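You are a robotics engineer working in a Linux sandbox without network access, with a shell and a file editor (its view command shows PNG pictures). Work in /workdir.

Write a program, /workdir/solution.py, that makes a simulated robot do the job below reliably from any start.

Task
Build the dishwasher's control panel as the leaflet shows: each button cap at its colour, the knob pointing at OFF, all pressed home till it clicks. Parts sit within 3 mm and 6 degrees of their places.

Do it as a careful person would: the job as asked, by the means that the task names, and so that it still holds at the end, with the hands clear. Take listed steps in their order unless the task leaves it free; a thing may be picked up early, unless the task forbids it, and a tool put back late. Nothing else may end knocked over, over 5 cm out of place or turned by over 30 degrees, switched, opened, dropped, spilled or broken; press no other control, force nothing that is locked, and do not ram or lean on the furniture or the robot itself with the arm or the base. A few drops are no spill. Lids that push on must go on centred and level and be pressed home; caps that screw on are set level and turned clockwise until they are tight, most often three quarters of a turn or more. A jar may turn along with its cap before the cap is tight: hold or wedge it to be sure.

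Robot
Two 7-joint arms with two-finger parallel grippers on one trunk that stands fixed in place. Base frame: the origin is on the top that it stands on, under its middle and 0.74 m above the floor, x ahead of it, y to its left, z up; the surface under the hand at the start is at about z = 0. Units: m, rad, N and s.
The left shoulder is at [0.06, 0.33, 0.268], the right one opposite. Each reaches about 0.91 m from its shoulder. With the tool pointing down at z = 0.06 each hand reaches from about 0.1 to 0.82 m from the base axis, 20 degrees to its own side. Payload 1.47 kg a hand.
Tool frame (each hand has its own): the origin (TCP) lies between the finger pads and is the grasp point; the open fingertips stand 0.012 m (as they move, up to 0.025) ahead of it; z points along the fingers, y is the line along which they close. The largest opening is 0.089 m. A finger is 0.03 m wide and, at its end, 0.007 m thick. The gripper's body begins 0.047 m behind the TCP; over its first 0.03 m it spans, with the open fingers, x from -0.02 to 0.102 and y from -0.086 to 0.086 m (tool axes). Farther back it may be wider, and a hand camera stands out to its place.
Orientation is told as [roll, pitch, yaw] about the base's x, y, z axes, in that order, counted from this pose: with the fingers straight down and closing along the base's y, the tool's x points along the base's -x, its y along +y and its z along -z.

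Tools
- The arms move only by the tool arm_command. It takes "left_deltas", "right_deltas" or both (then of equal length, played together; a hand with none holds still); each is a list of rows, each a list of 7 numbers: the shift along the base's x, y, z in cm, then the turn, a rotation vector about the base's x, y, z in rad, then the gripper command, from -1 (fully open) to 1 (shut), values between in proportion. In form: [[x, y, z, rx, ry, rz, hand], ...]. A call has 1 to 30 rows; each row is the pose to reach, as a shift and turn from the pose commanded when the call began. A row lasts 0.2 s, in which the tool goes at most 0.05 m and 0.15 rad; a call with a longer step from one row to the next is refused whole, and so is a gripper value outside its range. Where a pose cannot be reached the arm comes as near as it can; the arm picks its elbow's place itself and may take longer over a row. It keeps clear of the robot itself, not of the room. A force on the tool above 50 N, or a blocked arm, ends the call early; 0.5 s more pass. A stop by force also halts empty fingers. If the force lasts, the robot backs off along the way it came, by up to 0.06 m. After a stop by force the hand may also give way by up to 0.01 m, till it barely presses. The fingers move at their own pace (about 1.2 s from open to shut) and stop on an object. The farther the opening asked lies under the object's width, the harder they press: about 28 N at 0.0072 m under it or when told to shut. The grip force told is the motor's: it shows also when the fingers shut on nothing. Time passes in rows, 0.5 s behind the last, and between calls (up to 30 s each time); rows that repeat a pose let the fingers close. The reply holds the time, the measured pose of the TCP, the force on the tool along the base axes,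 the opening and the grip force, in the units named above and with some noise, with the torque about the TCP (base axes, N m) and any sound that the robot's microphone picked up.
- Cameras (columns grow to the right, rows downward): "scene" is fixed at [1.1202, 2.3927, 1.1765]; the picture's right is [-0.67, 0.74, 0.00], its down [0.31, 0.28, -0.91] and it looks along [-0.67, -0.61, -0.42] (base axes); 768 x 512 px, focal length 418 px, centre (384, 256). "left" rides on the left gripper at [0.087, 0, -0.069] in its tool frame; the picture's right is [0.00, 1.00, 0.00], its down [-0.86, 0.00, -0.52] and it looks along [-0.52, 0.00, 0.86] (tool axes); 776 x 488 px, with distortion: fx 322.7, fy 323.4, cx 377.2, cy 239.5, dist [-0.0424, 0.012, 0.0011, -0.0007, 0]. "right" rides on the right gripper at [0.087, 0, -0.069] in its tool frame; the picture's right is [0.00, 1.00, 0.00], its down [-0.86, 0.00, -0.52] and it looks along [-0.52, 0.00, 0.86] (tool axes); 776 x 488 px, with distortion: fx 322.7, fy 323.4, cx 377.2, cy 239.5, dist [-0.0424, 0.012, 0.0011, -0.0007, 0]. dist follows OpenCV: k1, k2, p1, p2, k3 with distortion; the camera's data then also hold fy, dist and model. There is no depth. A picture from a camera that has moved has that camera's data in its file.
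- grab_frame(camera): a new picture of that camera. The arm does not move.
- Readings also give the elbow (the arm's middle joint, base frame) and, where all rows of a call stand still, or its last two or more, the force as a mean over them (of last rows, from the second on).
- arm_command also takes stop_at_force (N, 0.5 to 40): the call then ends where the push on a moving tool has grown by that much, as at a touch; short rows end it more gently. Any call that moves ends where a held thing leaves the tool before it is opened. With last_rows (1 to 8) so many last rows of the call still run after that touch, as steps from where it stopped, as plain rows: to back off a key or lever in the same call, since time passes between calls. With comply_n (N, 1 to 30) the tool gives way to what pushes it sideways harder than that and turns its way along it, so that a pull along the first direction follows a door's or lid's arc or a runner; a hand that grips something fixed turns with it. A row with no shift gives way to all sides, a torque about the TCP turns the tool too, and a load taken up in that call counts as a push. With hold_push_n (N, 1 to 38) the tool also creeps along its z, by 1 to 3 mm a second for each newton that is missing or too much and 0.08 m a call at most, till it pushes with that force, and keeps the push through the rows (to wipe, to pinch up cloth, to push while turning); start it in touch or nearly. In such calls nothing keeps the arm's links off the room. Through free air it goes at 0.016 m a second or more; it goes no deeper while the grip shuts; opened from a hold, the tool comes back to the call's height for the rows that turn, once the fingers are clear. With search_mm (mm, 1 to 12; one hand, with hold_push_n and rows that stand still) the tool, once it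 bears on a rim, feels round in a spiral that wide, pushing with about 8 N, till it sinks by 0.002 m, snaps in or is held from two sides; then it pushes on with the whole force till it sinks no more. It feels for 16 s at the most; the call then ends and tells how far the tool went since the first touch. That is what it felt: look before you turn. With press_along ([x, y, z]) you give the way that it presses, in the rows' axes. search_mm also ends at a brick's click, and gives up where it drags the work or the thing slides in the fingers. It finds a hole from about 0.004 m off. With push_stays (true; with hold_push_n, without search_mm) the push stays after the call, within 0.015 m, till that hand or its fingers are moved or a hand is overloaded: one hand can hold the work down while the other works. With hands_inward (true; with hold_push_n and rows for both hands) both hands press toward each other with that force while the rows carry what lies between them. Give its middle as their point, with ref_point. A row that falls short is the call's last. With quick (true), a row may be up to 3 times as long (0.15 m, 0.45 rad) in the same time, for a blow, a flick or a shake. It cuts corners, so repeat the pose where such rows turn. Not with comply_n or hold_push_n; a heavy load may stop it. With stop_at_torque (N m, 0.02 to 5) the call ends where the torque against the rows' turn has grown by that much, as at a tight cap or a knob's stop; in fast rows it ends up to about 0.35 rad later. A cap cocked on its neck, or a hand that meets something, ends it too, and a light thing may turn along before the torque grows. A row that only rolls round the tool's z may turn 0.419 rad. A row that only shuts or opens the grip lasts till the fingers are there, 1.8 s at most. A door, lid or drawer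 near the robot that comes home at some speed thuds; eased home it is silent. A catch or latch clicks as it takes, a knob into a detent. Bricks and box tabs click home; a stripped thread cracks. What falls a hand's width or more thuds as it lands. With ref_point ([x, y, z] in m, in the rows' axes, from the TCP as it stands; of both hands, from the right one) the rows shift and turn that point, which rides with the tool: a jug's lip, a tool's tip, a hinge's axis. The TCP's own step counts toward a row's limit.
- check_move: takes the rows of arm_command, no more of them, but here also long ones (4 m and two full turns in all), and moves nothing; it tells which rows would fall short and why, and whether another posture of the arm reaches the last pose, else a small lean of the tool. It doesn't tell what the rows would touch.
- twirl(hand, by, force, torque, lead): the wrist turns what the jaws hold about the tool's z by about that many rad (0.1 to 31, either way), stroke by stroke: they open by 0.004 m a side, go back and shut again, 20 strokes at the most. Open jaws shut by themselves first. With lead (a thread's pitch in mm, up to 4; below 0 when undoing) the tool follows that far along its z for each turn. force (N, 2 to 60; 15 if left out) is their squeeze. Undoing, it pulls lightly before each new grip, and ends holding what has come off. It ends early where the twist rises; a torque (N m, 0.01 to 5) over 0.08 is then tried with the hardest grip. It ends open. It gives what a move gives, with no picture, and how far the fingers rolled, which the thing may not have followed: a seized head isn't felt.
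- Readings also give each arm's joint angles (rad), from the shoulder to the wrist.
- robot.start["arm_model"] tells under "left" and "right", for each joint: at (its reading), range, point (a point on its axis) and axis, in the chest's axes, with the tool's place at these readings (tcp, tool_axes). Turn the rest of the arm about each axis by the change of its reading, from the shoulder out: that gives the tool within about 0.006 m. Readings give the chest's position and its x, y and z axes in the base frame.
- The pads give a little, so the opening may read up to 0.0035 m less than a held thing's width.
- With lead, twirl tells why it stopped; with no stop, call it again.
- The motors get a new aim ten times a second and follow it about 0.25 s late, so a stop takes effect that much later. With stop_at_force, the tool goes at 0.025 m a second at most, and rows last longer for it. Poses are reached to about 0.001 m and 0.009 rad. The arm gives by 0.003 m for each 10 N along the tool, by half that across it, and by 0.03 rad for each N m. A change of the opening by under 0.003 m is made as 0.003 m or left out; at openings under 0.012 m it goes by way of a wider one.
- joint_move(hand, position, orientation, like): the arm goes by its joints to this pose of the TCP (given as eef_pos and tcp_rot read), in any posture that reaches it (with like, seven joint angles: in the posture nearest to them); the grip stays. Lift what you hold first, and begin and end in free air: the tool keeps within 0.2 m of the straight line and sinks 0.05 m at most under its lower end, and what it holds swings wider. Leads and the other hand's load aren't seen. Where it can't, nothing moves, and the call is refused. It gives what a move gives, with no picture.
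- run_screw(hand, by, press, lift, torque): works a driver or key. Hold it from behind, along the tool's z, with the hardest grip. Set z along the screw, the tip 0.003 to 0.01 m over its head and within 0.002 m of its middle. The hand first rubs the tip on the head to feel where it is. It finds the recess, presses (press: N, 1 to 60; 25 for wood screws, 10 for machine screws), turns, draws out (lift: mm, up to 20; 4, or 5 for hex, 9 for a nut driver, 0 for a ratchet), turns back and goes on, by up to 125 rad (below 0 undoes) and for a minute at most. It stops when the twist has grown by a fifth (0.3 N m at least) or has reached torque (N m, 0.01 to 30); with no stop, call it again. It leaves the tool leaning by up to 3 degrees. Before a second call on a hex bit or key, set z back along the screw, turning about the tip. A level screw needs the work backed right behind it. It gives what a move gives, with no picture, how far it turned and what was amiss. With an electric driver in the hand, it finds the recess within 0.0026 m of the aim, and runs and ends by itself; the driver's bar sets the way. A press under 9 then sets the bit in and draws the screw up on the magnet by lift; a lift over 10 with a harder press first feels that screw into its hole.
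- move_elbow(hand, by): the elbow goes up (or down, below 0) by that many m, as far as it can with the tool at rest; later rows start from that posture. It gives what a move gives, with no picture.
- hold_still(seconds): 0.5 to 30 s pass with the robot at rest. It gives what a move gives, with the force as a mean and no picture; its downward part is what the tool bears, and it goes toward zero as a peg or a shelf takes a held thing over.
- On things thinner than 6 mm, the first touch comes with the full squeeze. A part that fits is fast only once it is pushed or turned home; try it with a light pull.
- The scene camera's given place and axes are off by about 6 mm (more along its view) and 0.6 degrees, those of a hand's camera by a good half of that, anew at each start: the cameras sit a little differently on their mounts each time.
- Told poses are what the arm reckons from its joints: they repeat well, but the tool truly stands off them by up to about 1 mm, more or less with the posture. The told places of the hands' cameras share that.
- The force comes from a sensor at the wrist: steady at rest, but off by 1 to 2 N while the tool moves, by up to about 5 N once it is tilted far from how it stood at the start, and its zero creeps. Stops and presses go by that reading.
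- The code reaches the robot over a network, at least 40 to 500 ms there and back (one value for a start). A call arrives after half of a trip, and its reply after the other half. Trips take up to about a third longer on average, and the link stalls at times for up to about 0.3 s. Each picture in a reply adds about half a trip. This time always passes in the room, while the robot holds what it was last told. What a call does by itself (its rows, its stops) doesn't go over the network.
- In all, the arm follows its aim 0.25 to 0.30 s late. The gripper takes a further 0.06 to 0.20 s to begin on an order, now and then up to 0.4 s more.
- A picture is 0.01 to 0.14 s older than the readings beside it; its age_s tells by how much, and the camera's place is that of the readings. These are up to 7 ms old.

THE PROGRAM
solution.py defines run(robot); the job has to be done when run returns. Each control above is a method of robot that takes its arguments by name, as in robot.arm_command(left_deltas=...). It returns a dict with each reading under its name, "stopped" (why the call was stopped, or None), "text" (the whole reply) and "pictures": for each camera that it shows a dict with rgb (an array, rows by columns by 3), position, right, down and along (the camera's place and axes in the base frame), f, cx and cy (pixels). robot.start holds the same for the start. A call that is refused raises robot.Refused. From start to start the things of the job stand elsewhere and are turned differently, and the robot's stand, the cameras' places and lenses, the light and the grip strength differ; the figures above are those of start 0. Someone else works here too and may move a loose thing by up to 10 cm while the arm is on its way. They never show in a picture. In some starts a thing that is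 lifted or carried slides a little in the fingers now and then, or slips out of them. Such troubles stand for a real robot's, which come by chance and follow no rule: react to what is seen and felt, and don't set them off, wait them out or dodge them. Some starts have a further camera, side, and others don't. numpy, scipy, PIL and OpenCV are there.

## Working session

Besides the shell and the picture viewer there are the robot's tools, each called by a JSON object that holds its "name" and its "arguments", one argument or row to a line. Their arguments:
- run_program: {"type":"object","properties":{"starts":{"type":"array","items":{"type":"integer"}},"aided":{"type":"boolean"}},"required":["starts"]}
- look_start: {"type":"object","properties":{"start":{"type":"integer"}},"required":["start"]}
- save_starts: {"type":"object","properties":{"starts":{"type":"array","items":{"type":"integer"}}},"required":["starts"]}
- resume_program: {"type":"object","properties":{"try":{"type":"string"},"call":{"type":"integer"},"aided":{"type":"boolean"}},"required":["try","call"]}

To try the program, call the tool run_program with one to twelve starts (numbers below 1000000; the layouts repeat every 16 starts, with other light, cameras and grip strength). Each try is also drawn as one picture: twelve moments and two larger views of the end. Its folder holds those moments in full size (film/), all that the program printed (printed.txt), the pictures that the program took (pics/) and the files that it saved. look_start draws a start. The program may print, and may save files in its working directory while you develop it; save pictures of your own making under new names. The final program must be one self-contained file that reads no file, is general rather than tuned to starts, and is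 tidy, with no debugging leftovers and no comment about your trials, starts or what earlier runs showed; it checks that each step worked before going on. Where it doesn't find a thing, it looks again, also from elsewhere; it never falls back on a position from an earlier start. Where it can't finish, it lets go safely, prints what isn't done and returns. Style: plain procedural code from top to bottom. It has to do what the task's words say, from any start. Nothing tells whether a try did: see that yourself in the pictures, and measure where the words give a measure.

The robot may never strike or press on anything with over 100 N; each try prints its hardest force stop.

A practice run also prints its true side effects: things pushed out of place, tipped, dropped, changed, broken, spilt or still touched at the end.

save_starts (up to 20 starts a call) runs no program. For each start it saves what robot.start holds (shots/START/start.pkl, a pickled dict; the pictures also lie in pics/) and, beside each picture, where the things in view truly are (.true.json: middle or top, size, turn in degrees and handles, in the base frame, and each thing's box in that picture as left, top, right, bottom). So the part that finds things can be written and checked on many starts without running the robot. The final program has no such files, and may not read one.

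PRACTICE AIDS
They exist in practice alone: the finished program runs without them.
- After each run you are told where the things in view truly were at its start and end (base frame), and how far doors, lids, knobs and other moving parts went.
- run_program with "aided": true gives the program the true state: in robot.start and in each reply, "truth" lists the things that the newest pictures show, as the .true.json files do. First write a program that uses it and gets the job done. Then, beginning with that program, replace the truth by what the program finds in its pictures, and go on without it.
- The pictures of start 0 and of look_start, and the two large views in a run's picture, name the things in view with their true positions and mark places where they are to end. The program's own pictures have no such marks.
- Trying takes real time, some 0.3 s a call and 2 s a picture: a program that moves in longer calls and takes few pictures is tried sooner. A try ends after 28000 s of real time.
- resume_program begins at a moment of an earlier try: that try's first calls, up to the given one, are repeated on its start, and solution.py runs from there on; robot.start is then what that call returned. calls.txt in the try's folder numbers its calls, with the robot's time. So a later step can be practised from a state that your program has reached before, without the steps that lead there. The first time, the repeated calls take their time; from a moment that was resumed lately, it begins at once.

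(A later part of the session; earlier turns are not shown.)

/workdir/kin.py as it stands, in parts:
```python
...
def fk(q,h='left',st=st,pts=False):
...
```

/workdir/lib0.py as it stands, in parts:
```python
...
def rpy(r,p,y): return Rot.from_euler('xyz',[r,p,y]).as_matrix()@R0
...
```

{"name": "run_program", "arguments": {
  "starts": [1]
}}

```text
start 1: the program ran to its end; ended at 166 s after 156 calls; force stops 0; side effects: none; picture: runs/004_start1/film.png
truly, at the start (base frame, m): panel case middle [0.53, 0.185, 0.027], turned -180.0 degrees; circuit board middle [0.53, 0.305, 0.019], turned -180.0 degrees; light guide middle [0.815, 0.24, 0.023], turned -180.0 degrees; button stem middle [0.75, 0.16, 0.026], turned -180.0 degrees; button stem middle [0.795, 0.16, 0.026], turned -180.0 degrees; button stem middle [0.84, 0.16, 0.026], turned -180.0 degrees; dial shaft middle [0.305, 0.16, 0.027], turned -180.0 degrees; relay middle [0.76, 0.31, 0.018], turned -180.0 degrees; relay middle [0.81, 0.31, 0.018], turned -180.0 degrees; buzzer middle [0.76, 0.24, 0.017], turned -180.0 degrees; panel front middle [0.53, 0.055, 0.022], turned -180.0 degrees; red button cap middle [0.263, 0.31, 0.015], turned -180.0 degrees; yellow button cap middle [0.211, 0.31, 0.015], turned -180.0 degrees; green button cap middle [0.315, 0.31, 0.015], turned -180.0 degrees; programme knob middle [0.28, 0.235, 0.018], turned -180.0 degrees; control panel leaflet middle [0.462, -0.147, 0.133], turned -176.0 degrees
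truly, at the end (base frame, m): panel case middle [0.53, 0.185, 0.027], turned -180.0 degrees; circuit board middle [0.53, 0.305, 0.019], turned -180.0 degrees; light guide middle [0.815, 0.24, 0.023], turned -180.0 degrees; button stem middle [0.75, 0.16, 0.026], turned -180.0 degrees; button stem middle [0.795, 0.16, 0.026], turned -180.0 degrees; button stem middle [0.84, 0.16, 0.026], turned -180.0 degrees; dial shaft middle [0.305, 0.16, 0.027], turned -180.0 degrees; relay middle [0.76, 0.31, 0.018], turned -180.0 degrees; relay middle [0.81, 0.31, 0.018], turned -180.0 degrees; buzzer middle [0.76, 0.24, 0.017], turned -180.0 degrees; panel front middle [0.53, 0.055, 0.022], turned -180.0 degrees; red button cap middle [0.263, 0.31, 0.015], turned -180.0 degrees; green button cap middle [0.315, 0.31, 0.015], turned -180.0 degrees; programme knob middle [0.28, 0.235, 0.018], turned -180.0 degrees; control panel board middle [0.53, 0.18, 0.009], turned -180.0 degrees; control panel leaflet middle [0.462, -0.147, 0.133], turned -176.0 degrees
6, -0.32, 2.72, -0.45, 0.36, 1.16] [0.3, 0.4, 0.3] 0.0 22.5 
touch 0.2 152.1 [0.3294, 0.0798, 0.0363] [0.002, 0.199, -3.142] [1.06, 0.03, -0.32, 2.72, -0.48, 0.27, 1.2] [-0.1, 0.7, 2.2] 0.0 22.6 stopped in row 8 (left hand): the force on the tool changed by as much as was asked; the commanded pose now lies on the row's line, as far along as the tool got
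 153.3 [0.3295, 0.0797, 0.0364] [0.002, 0.199, 3.141] [1.06, 0.03, -0.32, 2.72, -0.48, 0.27, 1.2] [0.3, 0.5, 0.6] 0.0 23.1 
pre 155.4 [0.3307, 0.08, 0.0606] [-0.005, 0.403, -3.142] [0.97, -0.07, -0.22, 2.74, -1.05, 0.34, 1.74] [-0.1, 0.3, 0.6] 0.0 22.0 
touch 0.4 157.6 [0.3304, 0.0796, 0.0378] [-0.007, 0.399, 3.14] [0.96, 0.03, -0.22, 2.71, -1.2, 0.28, 1.89] [-0.4, 1.0, 1.0] 0.0 22.7 stopped in row 8 (left hand): the force on the tool changed by as much as was asked; the commanded pose now lies on the row's line, as far along as the tool got
 158.8 [0.3305, 0.0795, 0.0378] [-0.007, 0.401, 3.14] [0.96, 0.03, -0.22, 2.71, -1.2, 0.28, 1.89] [-0.3, 0.8, 0.4] 0.0 22.4 
pre 161.5 [0.2499, 0.0797, 0.0598] [0.005, -0.297, -3.142] [1.19, -0.04, -0.38, 2.62, 0.28, 0.79, 0.58] [0.6, 0.1, 0.2] 0.0 23.1 
touch -0.3 163.7 [0.25, 0.0796, 0.0373] [0.004, -0.297, -3.14] [1.18, 0.04, -0.37, 2.62, 0.35, 0.72, 0.52] [0.4, 0.3, 0.8] 0.0 23.0 stopped in row 8 (left hand): the force on the tool changed by as much as was asked; the commanded pose now lies on the row's line, as far along as the tool got
 164.9 [0.25, 0.0796, 0.0373] [0.004, -0.297, -3.14] [1.18, 0.04, -0.37, 2.62, 0.35, 0.72, 0.52] [0.5, 0.1, 0.1] 0.0 22.8 
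clock: 163.7
left_eef_pos: [0.25, 0.0796, 0.0373]
left_tcp_rot: [0.004, -0.297, -3.14]
left_ft_force: [0.4, 0.3, 0.8]
left_moment: [0.01, 0.06, 0.0]
left_opening: 0.0
left_grasp_force: 23.0
left_joint angles: [1.185, 0.037, -0.372, 2.623, 0.353, 0.723, 0.522]
left_elbow: [0.1001, 0.282, 0.5591]
right_eef_pos: [0.5302, -0.1405, 0.47]
right_tcp_rot: [-0.003, -0.002, -0.348]
right_ft_force: [-0.1, 0.1, 0.0]
right_moment: [-0.01, -0.02, 0.0]
right_opening: 0.0889
right_grasp_force: 0.0
right_joint angles: [0.257, 0.279, 0.182, 0.974, -0.056, 1.894, -2.379]
right_elbow: [0.1839, -0.2879, 0.5349]
left joints allow a turn about the tool's z of: [3.491, -2.443]
chest position: [0.0001, 0.0, 0.2679]
chest axes: [[1.0, 0.0, 0.0], [0.0, 1.0, 0.0], [0.0, 0.0, 1.0]]
stopped in row 8 (left hand): the force on the tool changed by as much as was asked; the commanded pose now lies on the row's line, as far along as the tool got
```

```bash
cd /workdir; head -68 runs/004_start1/printed.txt | cut -c1-175 | sed 's/, /,/g'; cat > mont.py <<'E'
import pickle,cv2,numpy as np,sys
def mont(ims,cols=2,out='pics/m.png',s=1):
    ims=[cv2.resize(i,None,fx=s,fy=s,interpolation=cv2.INTER_AREA if s<1 else cv2.INTER_CUBIC) for i in ims]
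    h=max(i.shape[0] for i in ims);w=max(i.shape[1] for i in ims)
    W=np.zeros((h*((len(ims)+cols-1)//cols),w*cols,3),np.uint8)
    for k,i in enumerate(ims): W[h*(k//cols):h*(k//cols)+i.shape[0],w*(k%cols):w*(k%cols)+i.shape[1]]=i
    cv2.imwrite('/workdir/'+out,W[...,::-1])
def ld(run,n): return pickle.load(open(f'/workdir/runs/{run}/{n}.pkl','rb'))
E
python3 -c "
from mont import *
mont([ld('004_start1',n)[0]['rgb'] for n in ['v00','v06','v20','g14']])"
```

```text
right [0.53,-0.1406,0.4701] [0.1829,-0.2881,0.5359]
clock: 7.4
left_eef_pos: [0.4499,0.2502,0.2698]
left_tcp_rot: [0.0,0.295,3.14]
left_ft_force: [-0.2,0.3,0.0]
left_moment: [-0.06,-0.01,-0.02]
left_opening: 0.0889
left_grasp_force: 0.0
left_jo [0.222,-0.482,0.009,2.468,-0.082,0.869,0.274] 7.4
0 [0.4567 0.2    0.2777] 9.6 [0.4567,0.1995,0.2781] [0.002,0.505,3.14] [0.21,-0.54,0.16,2.57,-0.16,0.63,0.47] [-0.5,0.6,-0.1] 0.0889 0.1 
1 [0.3467 0.305  0.0926] 13.1 [0.3465,0.3051,0.0928] [-0.005,0.401,3.142] [0.19,-0.62,-0.32,3.16,-0.71,0.22,0.56] [-0.2,0.6,0.2] 0.0889 0.1 
2 [0.4467 0.305  0.0926] 15.9 [0.4472,0.3052,0.0922] [0.002,0.4,-3.136] [0.33,-0.16,-0.38,2.83,-0.55,0.08,0.49] [-0.2,0.5,-0.3] 0.0889 0.0 
3 [0.5467 0.305  0.0926] 18.5 [0.5465,0.3049,0.0928] [0.0,0.401,3.137] [0.46,0.13,-0.38,2.52,0.14,0.1,-0.04] [-0.3,0.5,-0.2] 0.0889 0.0 
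4 [0.6467 0.305  0.0926] 21.3 [0.6463,0.305,0.0922] [0.002,0.398,-3.14] [0.36,0.4,-0.3,2.13,0.3,0.25,-0.17] [-0.1,0.5,0.0] 0.0889 0.0 
5 [0.7517 0.28   0.09  ] 23.9 [0.7517,0.2801,0.09] [0.002,0.449,-3.138] [0.31,0.68,-0.26,1.69,0.3,0.35,-0.11] [-0.3,0.5,0.3] 0.0889 0.1 
6 [0.8017 0.22   0.09  ] 26.3 [0.8024,0.2199,0.0897] [-0.002,0.454,3.14] [0.38,0.87,-0.3,1.36,0.26,0.5,0.03] [-0.1,0.4,0.1] 0.0889 0.1 
7 [0.7517 0.16   0.09  ] 28.9 [0.7511,0.1599,0.0905] [-0.002,0.445,3.138] [0.55,0.76,-0.35,1.57,0.22,0.42,0.15] [-0.3,0.5,-0.1] 0.0889 0.1 
8 [0.8272 0.16   0.0839] 31.4 [0.8272,0.1603,0.0836] [-0.002,0.602,3.14] [0.47,0.98,-0.34,1.28,0.23,0.34,0.17] [-0.4,0.3,0.1] 0.0889 0.1 
9 [0.6467 0.185  0.0926] 34.4 [0.6469,0.1847,0.0929] [0.002,0.398,-3.135] [0.69,0.47,-0.43,2.04,0.21,0.3,0.16] [0.2,0.6,-0.1] 0.0889 0.1 
10 [0.5467 0.185  0.0926] 37.1 [0.5471,0.1849,0.0927] [0.004,0.402,3.14] [0.97,0.22,-0.65,2.43,-0.01,0.16,0.36] [-0.1,0.3,0.1] 0.0889 0.2 
11 [0.4467 0.185  0.0926] 40.0 [0.4466,0.1857,0.0923] [-0.004,0.401,3.138] [1.43,-0.15,-1.14,2.66,-1.04,0.28,1.23] [-0.2,0.4,0.2] 0.0889 0.1 
12 [0.3467 0.185  0.0926] 42.6 [0.3471,0.185,0.0932] [-0.004,0.403,3.138] [1.22,-0.55,-0.83,2.92,-1.27,0.57,1.49] [-0.1,0.3,0.3] 0.0889 0.1 
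13 [0.3573 0.07   0.0984] 45.3 [0.3563,0.0696,0.0982] [0.005,0.298,-3.14] [1.62,-0.18,-0.87,2.64,-0.74,0.5,1.38] [-0.2,0.3,-0.1] 0.0889 0.1 
14 [0.4573 0.07   0.0984] 48.1 [0.4578,0.0699,0.0978] [-0.003,0.3,-3.135] [1.53,0.17,-0.9,2.42,-0.14,0.38,0.78] [0.2,0.4,0.2] 0.0889 0.1 
15 [0.5573 0.07   0.0984] 50.7 [0.5571,0.0701,0.0983] [-0.002,0.3,3.14] [1.18,0.42,-0.68,2.11,0.22,0.45,0.39] [0.1,0.3,0.2] 0.0889 0.0 
16 [0.6573 0.07   0.0984] 53.3 [0.6575,0.0703,0.0985] [0.002,0.295,3.14] [0.9,0.66,-0.54,1.7,0.33,0.61,0.25] [0.1,0.6,-0.3] 0.0889 0.1 
17 [0.573 0.12  0.101] 56.0 [0.5727,0.1196,0.1015] [0.005,0.002,3.14] [0.89,0.49,-0.56,1.86,0.33,0.89,0.16] [0.4,0.2,0.2] 0.0889 0.0 
18 [0.453 0.12  0.101] 58.7 [0.4534,0.1203,0.1004] [0.0,-0.002,3.138] [1.09,0.14,-0.6,2.3,0.12,0.73,0.4] [0.2,0.4,0.1] 0.0889 0.1 
19 [0.333 0.12  0.101] 61.3 [0.3332,0.12,0.1012] [-0.005,0.005,-3.134] [1.13,-0.23,-0.49,2.66,-0.18,0.69,0.8] [0.2,0.2,0.2] 0.0889 0.1 
20 [0.4685 0.2989 0.091 ] 65.2 [0.4681,0.2987,0.0912] [0.002,0.004,-1.944] [0.83,0.04,-0.75,2.45,0.04,0.66,1.25] [0.2,0.3,0.1] 0.0889 0.1 
21 [0.5885 0.2989 0.091 ] 68.5 [0.5877,0.2998,0.0917] [-0.004,-0.005,-1.942] [0.68,0.46,-0.68,1.96,0.38,0.85,0.99] [0.6,0.1,0.1] 0.0889 0.0 
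22 [0.4938 0.1832 0.091 ] 72.1 [0.4954,0.1831,0.0904] [0.005,-0.002,-1.642] [1.06,0.23,-0.74,2.26,0.24,0.72,1.65] [0.2,0.0,0.2] 0.0889 0.1 
23 [0.6438 0.1832 0.091 ] 75.1 [0.6436,0.1826,0.0917] [-0.002,0.002,-1.644] [0.74,0.69,-0.62,1.61,0.46,0.99,1.47] [0.0,0.3,0.3] 0.0889 0.1 
24 [0.4938 0.0832 0.091 ] 78.0 [0.4941,0.0833,0.0903] [-0.002,0.0,-1.642] [1.15,0.36,-0.66,2.1,0.31,0.78,1.8] [0.5,0.2,0.1] 0.0889 0.0 
25 [0.4685 0.3011 0.091 ] 84.1 [0.4683,0.3014,0.0908] [0.004,0.002,1.946] [0.63,0.04,-0.56,2.44,0.04,0.67,-1.15] [0.1,0.3,0.1] 0.0889 0.0 
26 [0.5885 0.3011 0.091 ] 86.7 [0.5884,0.3006,0.0912] [-0.005,0.0,1.939] [0.57,0.43,-0.56,1.97,0.3,0.82,-1.35] [0.2,0.1,0.3] 0.0889 0.0 
27 [0.3885 0.1811 0.091 ] 89.9 [0.3887,0.1812,0.0907] [0.004,-0.005,1.939] [0.87,-0.13,-0.45,2.61,-0.1,0.65,-0.7] [0.3,0.4,0.3] 0.0889 0.0 
28 [0.5885 0.1811 0.091 ] 93.7 [0.5876,0.1808,0.0918] [0.002,0.002,1.946] [0.71,0.47,-0.48,1.88,0.29,0.85,-1.12] [0.2,0.0,0.3] 0.0889 0.0 
29 [0.313 0.16  0.091] 98.3 [0.3133,0.1593,0.0908] [0.002,-0.002,3.138] [1.01,-0.34,-0.46,2.8,-0.24,0.67,0.76] [0.4,0.2,0.5] 0.0889 0.1 
30 [0.293 0.235 0.081] 100.7 [0.2932,0.2352,0.081] [-0.005,0.004,-3.138] [0.79,-0.56,-0.5,2.97,-0.4,0.71,0.68] [0.6,0.4,0.1] 0.0889 0.0 
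31 [0.2865 0.31   0.09  ] 103.1 [0.2867,0.3104,0.0897] [0.003,-0.103,-3.14] [0.64,-0.66,-0.66,2.94,-0.48,0.92,0.44] [0.6,0.0,0.3] 0.0889 0.0 
32 [0.2265 0.31   0.0898] 105.5 [0.226,0.31,0.0901] [-0.003,-0.3,3.14] [0.63,-0.74,-0.63,2.97,-0.38,1.15,0.42] [0.5,-0.1,0.5] 0.0889 0.0 
33 [0.283  0.2568 0.091 ] 109.1 [0.2831,0.2567,0.0907] [0.002,0.002,-2.143] [0.54,-0.65,-0.28,3.02,-0.25,0.77,1.49] [0.1,0.4,0.2] 0.0889 0.1 
34 [0.283  0.1932 0.091 ] 114.1 [0.283,0.1927,0.0915] [-0.003,0.0,2.147] [1.06,-0.57,-0.6,2.92,-0.46,0.76,-0.11] [0.3,0.3,0.4] 0.0889 0.1 
home 116.6 [0.4005,0.2707,0.1198] [0.003,-0.005,-3.141] [0.86,-0.31,-0.7,2.63,-0.28,0.78,0.39] [0.7,0.1,0.0] 0.0889 0.0 
g -0.5 117.9 [0.4004,0.2705,0.1199] [0.001,-0.004,3.14] [0.86,-0.31,-0.7,2.63,-0.28,0.78,0.39] [0.7,0.1,0.1] 0.0667 0.0 
g 0 119.3 [0.4004,0.2705,0.1198] [0.001,-0.004,3.14] [0.86,-0.31,-0.7,2.63,-0.28,0.78,0.39] [0.7,0.1,0.1] 0.0441 0.0 
g 0.2 120.6 [0.4004,0.2705,0.1198] [0.001,-0.004,3.14] [0.86,-0.31,-0.7,2.63,-0.28,0.78,0.39] [0.6,0.1,0.0] 0.0359 0.0 
g 0.4 122.1 [0.4004,0.2705,0.1197] [0.001,-0.004,3.14] [0.86,-0.31,-0.7,2.63,-0.28,0.78,0.39] [0.7,0.1,0.0] 0.0269 0.0 
g 0.55 123.4 [0.4004,0.2705,0.1197] [0.001,-0.004,3.14] [0.86,-0.31,-0.7,2.63,-0.28,0.78,0.39] [0.7,0.1,0.0] 0.0199 0.1 
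g 0.7 124.7 [0.4004,0.2705,0.1196] [0.001,-0.004,3.14] [0.86,-0.31,-0.7,2.63,-0.28,0.78,0.39] [0.6,0.1,0.0] 0.0129 0.0 
g 1 126.1 [0.4004,0.2704,0.1196] [0.001,-0.004,3.14] [0.86,-0.31,-0.7,2.63,-0.28,0.78,0.39] [0.6,0.1,0.1] 0.0 22.3 
d (0.02,0,0) 127.2 [0.4004,0.2704,0.1196] [0.001,-0.004,3.14] [0.86,-0.31,-0.7,2.63,-0.28,0.78,0.39] [0.6,0.1,0.0] 0.0 22.6 
d (0.02,0,0) 128.1 [0.4004,0.2704,0.1196] [0.001,-0.004,3.14] [0.86,-0.31,-0.7,2.63,-0.28,0.78,0.39] [0.7,0.0,0.0] 0.0 22.2 
d (0.05,0,0) 128.9 [0.4018,0.2701,0.1198] [0.001,-0.004,3.14] [0.86,-0.31,-0.7,2.62,-0.28,0.78,0.38] [0.4,0.2,-0.2] 0.0 22.5 
d (-0.05,0,0) 129.8 [0.4,0.2704,0.1197] [0.001,-0.004,3.14] [0.86,-0.31,-0.7,2.63,-0.28,0.78,0.39] [0.3,0.2,-0.1] 0.0 22.3 
d (0,0.02,0) 130.7 [0.4001,0.2705,0.1198] [0.001,-0.004,3.14] [0.86,-0.31,-0.7,2.63,-0.28,0.78,0.39] [0.3,0.2,0.0] 0.0 22.2 
d (0,0.05,0) 131.6 [0.4001,0.2705,0.1198] [0.001,-0.004,3.14] [0.86,-0.31,-0.7,2.63,-0.28,0.78,0.39] [0.3,0.2,-0.1] 0.0 22.8 
d (0,-0.05,0) 132.4 [0.4001,0.2705,0.1198] [0.001,-0.004,3.14] [0.86,-0.31,-0.7,2.63,-0.28,0.78,0.39] [0.4,0.1,0.0] 0.0 22.3 
d (0,0,0.05) 133.3 [0.4001,0.2705,0.1198] [0.001,-0.004,3.14] [0.86,-0.31,-0.7,2.63,-0.28,0.78,0.39] [0.3,0.2,-0.1] 0.0 22.4 
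d (0,0,-0.05) 134.2 [0.4001,0.2705,0.1198] [0.001,-0.004,3.14] [0.86,-0.31,-0.7,2.63,-0.28,0.78,0.39] [0.3,0.1,0.0] 0.0 22.6 
d (0,0,0) 135.0 [0.4001,0.2705,0.1198] [0.001,-0.004,3.14] [0.86,-0.31,-0.7,2.63,-0.28,0.78,0.39] [0.3,0.2,0.0] 0.0 22.7 
d (0,0,0) 135.9 [0.4001,0.2705,0.1198] [0.001,-0.004,3.14] [0.86,-0.31,-0.7,2.63,-0.28,0.78,0.39] [0.4,0.3,-0.1] 0.0 22.4 
yaw 0.002 136.8 [0.4001,0.2705,0.1198] [0.001,-0.004,3.14] [0.86,-0.31,-0.7,2.63,-0.28,0.78,0.39] [0.3,0.2,0.0] 0.0 22.8 
yaw 0.002 137.6 [0.4001,0.2705,0.1198] [0.001,-0.004,3.14] [0.86,-0.31,-0.7,2.63,-0.28,0.78,0.39] [0.3,0.2,-0.1] 0.0 22.2 
yaw -0.002 138.5 [0.4001,0.2705,0.1198] [0.001,-0.004,3.14] [0.86,-0.31,-0.7,2.63,-0.28,0.78,0.39] [0.2,0.1,-0.1] 0.0 22.4 
yaw -0.002 139.4 [0.4001,0.2705,0.1198] [0.001,-0.004,3.14] [0.86,-0.31,-0.7,2.63,-0.28,0.78,0.39] [0.3,0.2,-0.1] 0.0 22.5 
yaw 0.005 140.2 [0.4001,0.2705,0.1198] [0.001,-0.004,3.14] [0.86,-0.31,-0.7,2.63,-0.28,0.78,0.39] [0.3,0.2,-0.1] 0.0 22.2 
```

View /workdir/pics/m.png

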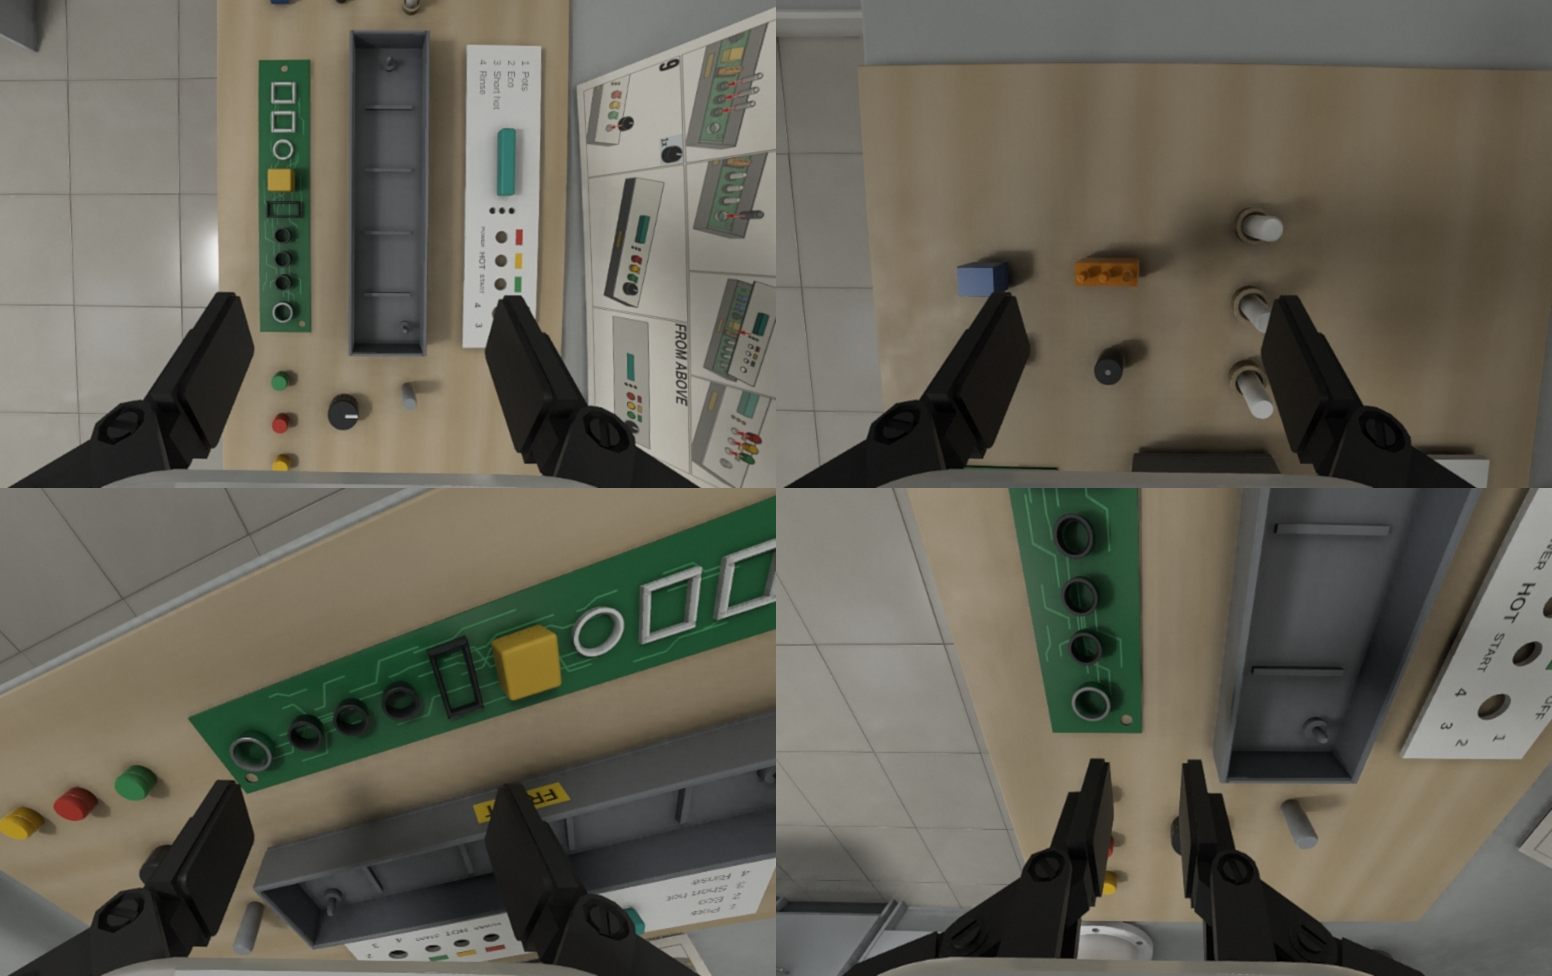

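```bash
cd /workdir; tail -n +69 runs/004_start1/printed.txt | head -8| cut -c1-150 | sed 's/, /,/g'; python3 - <<'E'
from mont import *
from lib0 import *
import kin
np.set_printoptions(precision=4,suppress=True,linewidth=160)
st=pickle.load(open('shots/1/start.pkl','rb'))
Q=[]
for i in range(35):
    p,r=ld('004_start1','v%02d'%i)
    q=np.array(r['left_joint angles']);Q.append(q)
    R=rpy(*r['left_tcp_rot']);t=np.array(r['left_eef_pos'])
    C=np.array([p['right'],p['down'],p['along']]).T
    a,B=kin.fk(q,st=st)
    if i%3==0: print(R.T@(p['position']-t), Rot.from_matrix(R.T@C).as_rotvec(), (a-t)*1000, p['age_s'])
Q=np.array(Q)
for j in range(7):
    ks=np.linspace(0.0015,0.012,20000)
    sc=np.abs(np.exp(2j*np.pi*Q[:,j][None]/ks[:,None]).mean(1))
    print(j,ks[sc.argmax()],sc.max())
E
```

```text
yaw -0.005 141.1 [0.4001,0.2705,0.1198] [0.001,-0.004,3.14] [0.86,-0.31,-0.7,2.63,-0.28,0.78,0.39] [0.4,0.3,0.0] 0.0 22.5 
pre 143.6 [0.3306,0.0812,0.0596] [0.003,-0.002,3.14] [1.12,-0.01,-0.38,2.62,-0.0,0.53,0.74] [0.1,0.6,0.3] 0.0 22.2 
touch 0 145.9 [0.331,0.0814,0.0338] [0.001,-0.002,3.14] [1.11,0.08,-0.36,2.62,0.07,0.45,0.69] [0.3,-0.3,0.1] 0.0 22.4 stopped in row 9 (le
 147.1 [0.331,0.0814,0.0338] [0.001,-0.002,3.14] [1.11,0.08,-0.36,2.62,0.07,0.44,0.69] [0.3,-0.3,0.3] 0.0 22.6 
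pre 149.9 [0.3301,0.08,0.0596] [0.002,0.201,-3.142] [1.08,-0.06,-0.32,2.72,-0.45,0.36,1.16] [0.3,0.4,0.3] 0.0 22.5 
touch 0.2 152.1 [0.3294,0.0798,0.0363] [0.002,0.199,-3.142] [1.06,0.03,-0.32,2.72,-0.48,0.27,1.2] [-0.1,0.7,2.2] 0.0 22.6 stopped in row 8
 153.3 [0.3295,0.0797,0.0364] [0.002,0.199,3.141] [1.06,0.03,-0.32,2.72,-0.48,0.27,1.2] [0.3,0.5,0.6] 0.0 23.1 
pre 155.4 [0.3307,0.08,0.0606] [-0.005,0.403,-3.142] [0.97,-0.07,-0.22,2.74,-1.05,0.34,1.74] [-0.1,0.3,0.6] 0.0 22.0 
[ 0.0862 -0.0005 -0.0692] [-0.4258 -0.4266  1.5267] [ 0.2308  0.4442 -0.0995] 0.028
[ 0.0858 -0.0003 -0.0695] [-0.4252 -0.4249  1.5281] [-0.0842 -0.632  -0.2236] 0.018
[ 0.0861 -0.0004 -0.0693] [-0.427  -0.426   1.5276] [ 0.1021 -0.7762  0.4745] 0.019
[ 0.0861 -0.0004 -0.0695] [-0.4259 -0.4264  1.5273] [-0.1267 -0.0513 -0.0606] 0.036
[ 0.0859 -0.0005 -0.0691] [-0.4275 -0.4259  1.5276] [-0.1321  0.133  -0.3459] 0.031
[ 0.0861 -0.0004 -0.0695] [-0.4261 -0.4256  1.5274] [-0.4826 -0.2391 -0.5603] 0.046
[ 0.0859 -0.0005 -0.0691] [-0.4257 -0.4257  1.5275] [-0.2269 -0.517   0.1899] 0.013
[ 0.087  -0.0007 -0.069 ] [-0.4272 -0.4251  1.528 ] [0.6606 0.1309 0.2426] 0.028
[ 0.0875 -0.0009 -0.0691] [-0.4269 -0.4261  1.5274] [-0.5599 -0.4279 -0.0528] 0.022
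[ 0.0859  0.0004 -0.0691] [-0.4261 -0.4266  1.527 ] [-0.0712 -0.3423  0.333 ] 0.039
[ 0.0858 -0.0004 -0.0692] [-0.4272 -0.4271  1.5283] [-0.1949 -0.3137  0.1837] 0.046
[ 0.0865 -0.0005 -0.069 ] [-0.4268 -0.4259  1.5287] [-0.2278 -0.2175 -0.3146] 0.014
0 0.0023410920546027302 0.6989551799007147
1 0.002341617080854043 0.5530284741655611
2 0.002342142107105355 0.6550261149632792
3 0.0017451872593629682 0.6793949919811942
4 0.0023410920546027302 0.5579965690757563
5 0.0017446622331116555 0.5708038725261707
6 0.0017451872593629682 0.5970214959497379
```

```bash
cd /workdir; python3 - <<'E'
from mont import *
def crop(n,x,y,w,h,s,run='004_start1'):
    im=ld(run,n)[0]['rgb'][y:y+h,x:x+w]
    im=(255*(im/255.)**0.7).astype(np.uint8)
    return cv2.resize(im,None,fx=s,fy=s,interpolation=cv2.INTER_CUBIC)
mont([crop('v20',170,60,600,270,2.5), crop('v29',200,60,600,270,2.5)],cols=1)
mont([ld('004_start1',n)[0]['rgb'] for n in ['v22','v23','v24','v28','v30','v32']],out='pics/m2.png')
E
```

```text
(no output)
```

View /workdir/pics/m.png

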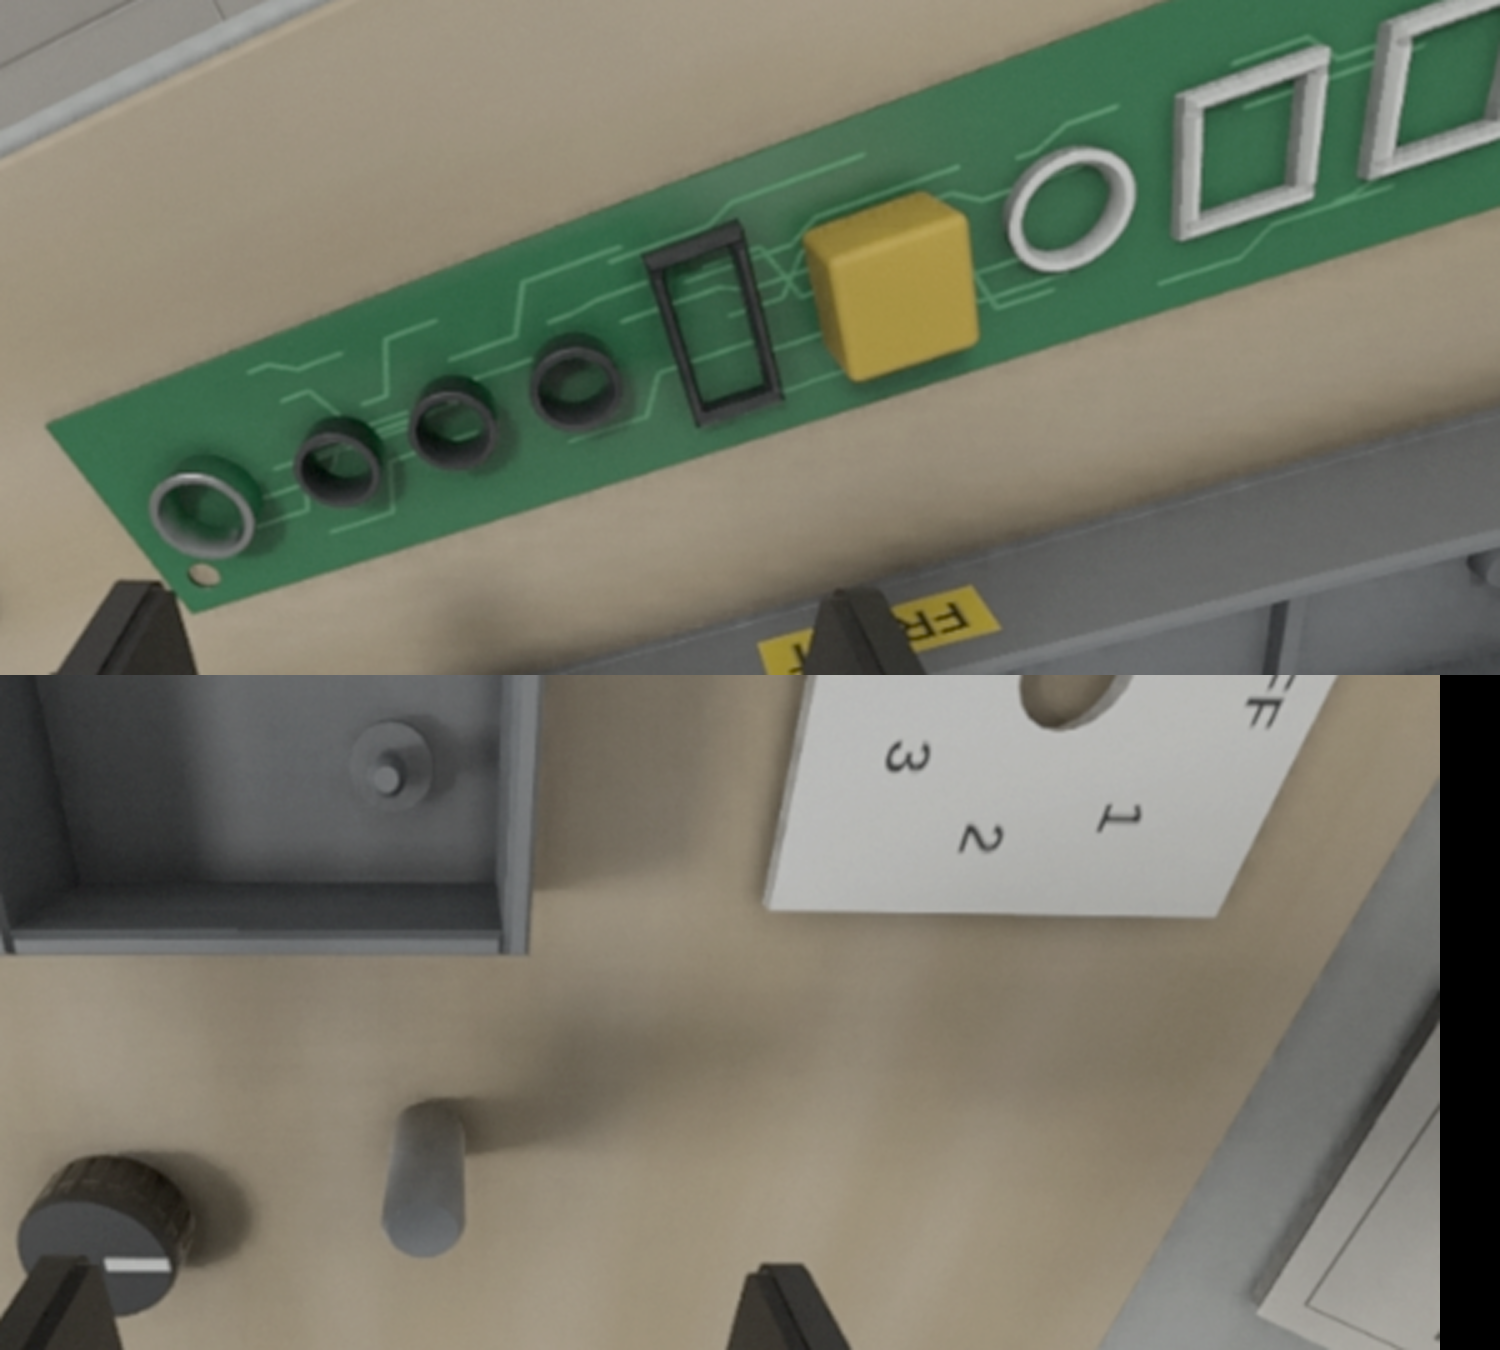

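View /workdir/pics/m2.png

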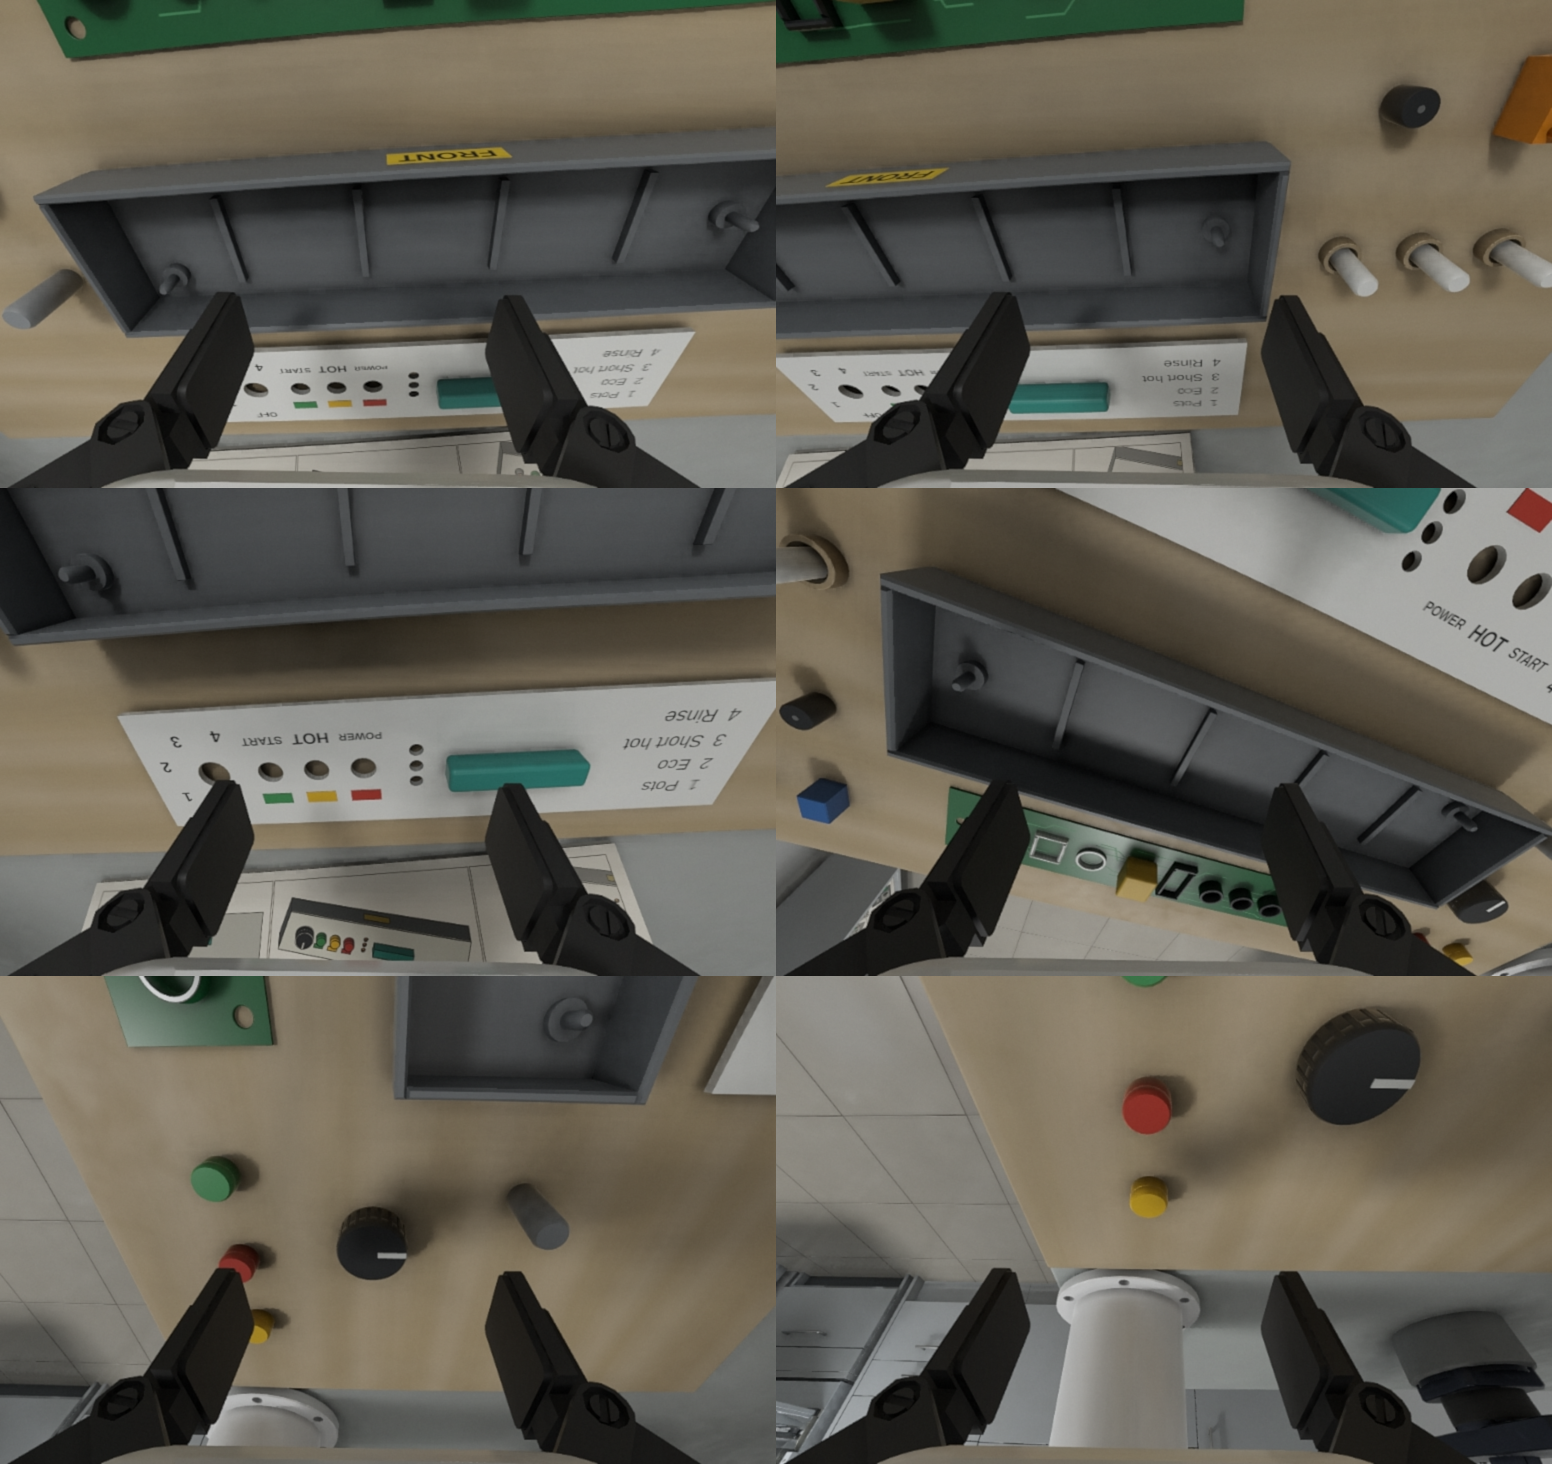

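```bash
cd /workdir; cat > geo.py <<'E'
import numpy as np, cv2, pickle
from scipy.spatial.transform import Rotation as Rot
from scipy.optimize import least_squares
from scipy.ndimage import map_coordinates
from mont import *
from lib0 import rpy
np.set_printoptions(precision=4,suppress=True,linewidth=160)
def view(run,n):
    p,r=ld(run,n)
    C=np.array([p['right'],p['down'],p['along']]).T; U,_,V=np.linalg.svd(C)
    v=dict(p); v['C']=U@V; v['t']=np.array(p['position']); v['r']=r
    v['Rt']=rpy(*r['left_tcp_rot']); v['tt']=np.array(r['left_eef_pos'])
    v['img']=cv2.GaussianBlur(np.sqrt(p['rgb'].astype(np.float32)/255),(0,0),0.7)
    return v
def campose(v,m):
    return v['C']@Rot.from_rotvec(m[3:6]).as_matrix(), v['t']+v['C']@m[:3]
def proj(v,m,P):
    C,t=campose(v,m); Q=(P-t)@C; z=np.maximum(Q[...,2],1e-3); x=Q[...,0]/z; y=Q[...,1]/z
    k1,k2,p1,p2,_=v['dist']; r2=np.minimum(x*x+y*y,4); s=1+k1*r2+k2*r2*r2
    return np.stack([v['f']*(x*s+2*p1*x*y+p2*(r2+2*x*x))+v['cx'], v['fy']*(y*s+p1*(r2+2*y*y)+2*p2*x*y)+v['cy']],-1)
def free(uv):
    u,w=uv[...,0],uv[...,1]; a=np.abs(u-377)
    return (u>8)&(u<768)&(w>8)&(w<455)&~((w>275)&(a>95)&(a<175+(w-275)*1.1))
def ortho(v,m,x0,x1,y0,y1,z,res):
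    X,Y=np.meshgrid(np.arange(x0,x1,res),np.arange(y1,y0,-res))
    uv=proj(v,m,np.stack([X,Y,0*X+z],-1)).astype(np.float32)
    return cv2.remap(v['rgb'],uv[...,0],uv[...,1],cv2.INTER_CUBIC),free(uv)
def rect(cx,cy,z,a,b,n=None,ds=0.004):
    P=[];T=[]
    for (ux,uy),h,l in (((1,0),a/2,b),((0,1),b/2,a),((-1,0),a/2,b),((0,-1),b/2,a)):
        k=n or 20
        for s in (np.arange(k)+0.5)/k-0.5:
            P.append((cx+ux*h-uy*s*l*.9,cy+uy*h+ux*s*l*.9,z));T.append((-uy,ux,0))
    return np.array(P),np.array(T,float)
def circ(cx,cy,z,r,n=16):
    a=np.arange(n)*2*np.pi/n
    return np.c_[cx+r*np.cos(a),cy+r*np.sin(a),0*a+z],np.c_[-np.sin(a),np.cos(a),0*a]
def search(v,m,P,T,rng,w=None):
    uv=proj(v,m,P); d=proj(v,m,P+1e-4*T)-uv; d/=np.linalg.norm(d,axis=1,keepdims=True)+1e-12
    n=np.c_[-d[:,1],d[:,0]]
    s=np.arange(-rng-1,rng+1.01,0.5)
    prof=0
    for o in (-1,0,1):
        q=(uv[:,None]+n[:,None]*s[None,:,None]+o*d[:,None]).astype(np.float32)
        prof=prof+cv2.remap(v['img'],q[...,0],q[...,1],cv2.INTER_CUBIC)/3
    g=prof[:,2:]-prof[:,:-2]
    g=np.linalg.norm(g,axis=2) if w is None else g@np.array(w)
    i=np.clip(g.argmax(1),1,g.shape[1]-2); k=np.arange(len(g))
    a,b,c=g[k,i-1],g[k,i],g[k,i+1]
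    off=s[i+1]+0.5*np.clip(0.5*(a-c)/np.minimum(a-2*b+c,-1e-9),-1,1)
    ok=free(uv)&(b>0.012)&(b>=a)&(b>=c)
    return uv+n*off[:,None],n,ok
E
python3 - <<'E'
from geo import *
V=[view('004_start1','v%02d'%i) for i in range(35)]
def model(x):
    return [(rect(.53,.305,x[0],.316,.06,30),[-1,1,0]),(rect(.53,.055,x[1],.344,.084,30),[-.5,0,1])]
x=np.array([0.011,0.017]); m=np.zeros(6)
for rng in (12,8,5,3,2,2):
    obs=[]
    for v in V:
        for k,((P,T),w) in enumerate(model(x)):
            q,n,ok=search(v,m,P,T,rng,-np.array(w))
            N=np.c_[T[:,1],-T[:,0],T[:,2]]
            ok&=((v['t']-P)*N).sum(1)<0.02
            if ok.sum(): obs.append((v,k,q[ok],n[ok],ok))
    def f(z):
        M=model(z[6:]); return np.concatenate([((proj(v,z[:6],M[k][0][0][ok])-q)*n).sum(1) for v,k,q,n,ok in obs])
    s=least_squares(f,np.r_[m,x],loss='cauchy',f_scale=max(rng/5,.5),x_scale=1e-3); m,x=s.x[:6],s.x[6:]
    print(rng,len(s.fun),np.median(np.abs(s.fun)),m,x)
np.save('m1.npy',m)
ims=[]
for i,a in [(3,(.40,.70,.265,.345,x[0])),(15,(.40,.70,.005,.105,x[1]))]:
    ims.append(ortho(V[i],m,*a,0.0002)[0])
mont(ims,cols=1)
E
```

```text
12 1750 0.5444939955622571 [ 0.0053  0.001  -0.0035 -0.0034 -0.0094 -0.0086] [0.0107 0.0181]
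8 1826 0.5178594226681345 [ 0.0053  0.001  -0.0036 -0.0036 -0.0092 -0.0083] [0.0107 0.0182]
5 1809 0.49134037705024686 [ 0.0053  0.0011 -0.0037 -0.0036 -0.0092 -0.0082] [0.0108 0.0184]
3 1741 0.43531808788885806 [ 0.0054  0.0011 -0.0037 -0.0036 -0.009  -0.0079] [0.0107 0.0185]
2 1712 0.420037242537581 [ 0.0054  0.0011 -0.0037 -0.0036 -0.009  -0.0079] [0.0107 0.0185]
2 1710 0.41744083796024717 [ 0.0053  0.0011 -0.0037 -0.0036 -0.009  -0.0079] [0.0107 0.0185]
```

```bash
cd /workdir; cat >> geo.py <<'E'
def gridview(v,m,cx,cy,x0,x1,y0,y1,z,res=0.0002,gam=0.75):
    im=ortho(v,m,cx+x0,cx+x1,cy+y0,cy+y1,z,res)[0]; im=(255*(im/255.)**gam).astype(np.uint8)
    for x in np.arange(np.ceil(x0*100),x1*100):
        u=int(round((x/100-x0)/res)); cv2.line(im,(u,0),(u,12),(255,0,255),1); cv2.putText(im,'%d'%(x*10),(u-14,26),0,0.4,(255,0,255))
        for y in np.arange(np.ceil(y0*100),y1*100):
            w=int(round((y1-y/100)/res)); im[max(w-1,0):w+1,max(u-1,0):u+1]=(255,0,255)
    for y in np.arange(np.ceil(y0*100),y1*100):
        w=int(round((y1-y/100)/res)); cv2.putText(im,'%d'%(y*10),(0,w+4),0,0.4,(255,0,255))
    return im
E
python3 - <<'E'
from geo import *
V=[view('004_start1','v%02d'%i) for i in range(35)]; m=np.load('m1.npy')
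a=np.hstack([gridview(V[2],m,.53,.305,-.165,-.01,-.034,.034,.0107),gridview(V[4],m,.53,.305,-.01,.165,-.034,.034,.0107)])
b=np.hstack([gridview(V[14],m,.53,.055,-.175,-.02,-.046,.046,.0185),gridview(V[15],m,.53,.055,-.02,.155,-.046,.046,.0185)])
c=np.hstack([gridview(V[12],m,.53,.185,-.175,-.02,-.046,.046,.045),gridview(V[9],m,.53,.185,.0,.175,-.046,.046,.045)])
mont([a,b,c],cols=1)
E
```

```text
(no output)
```

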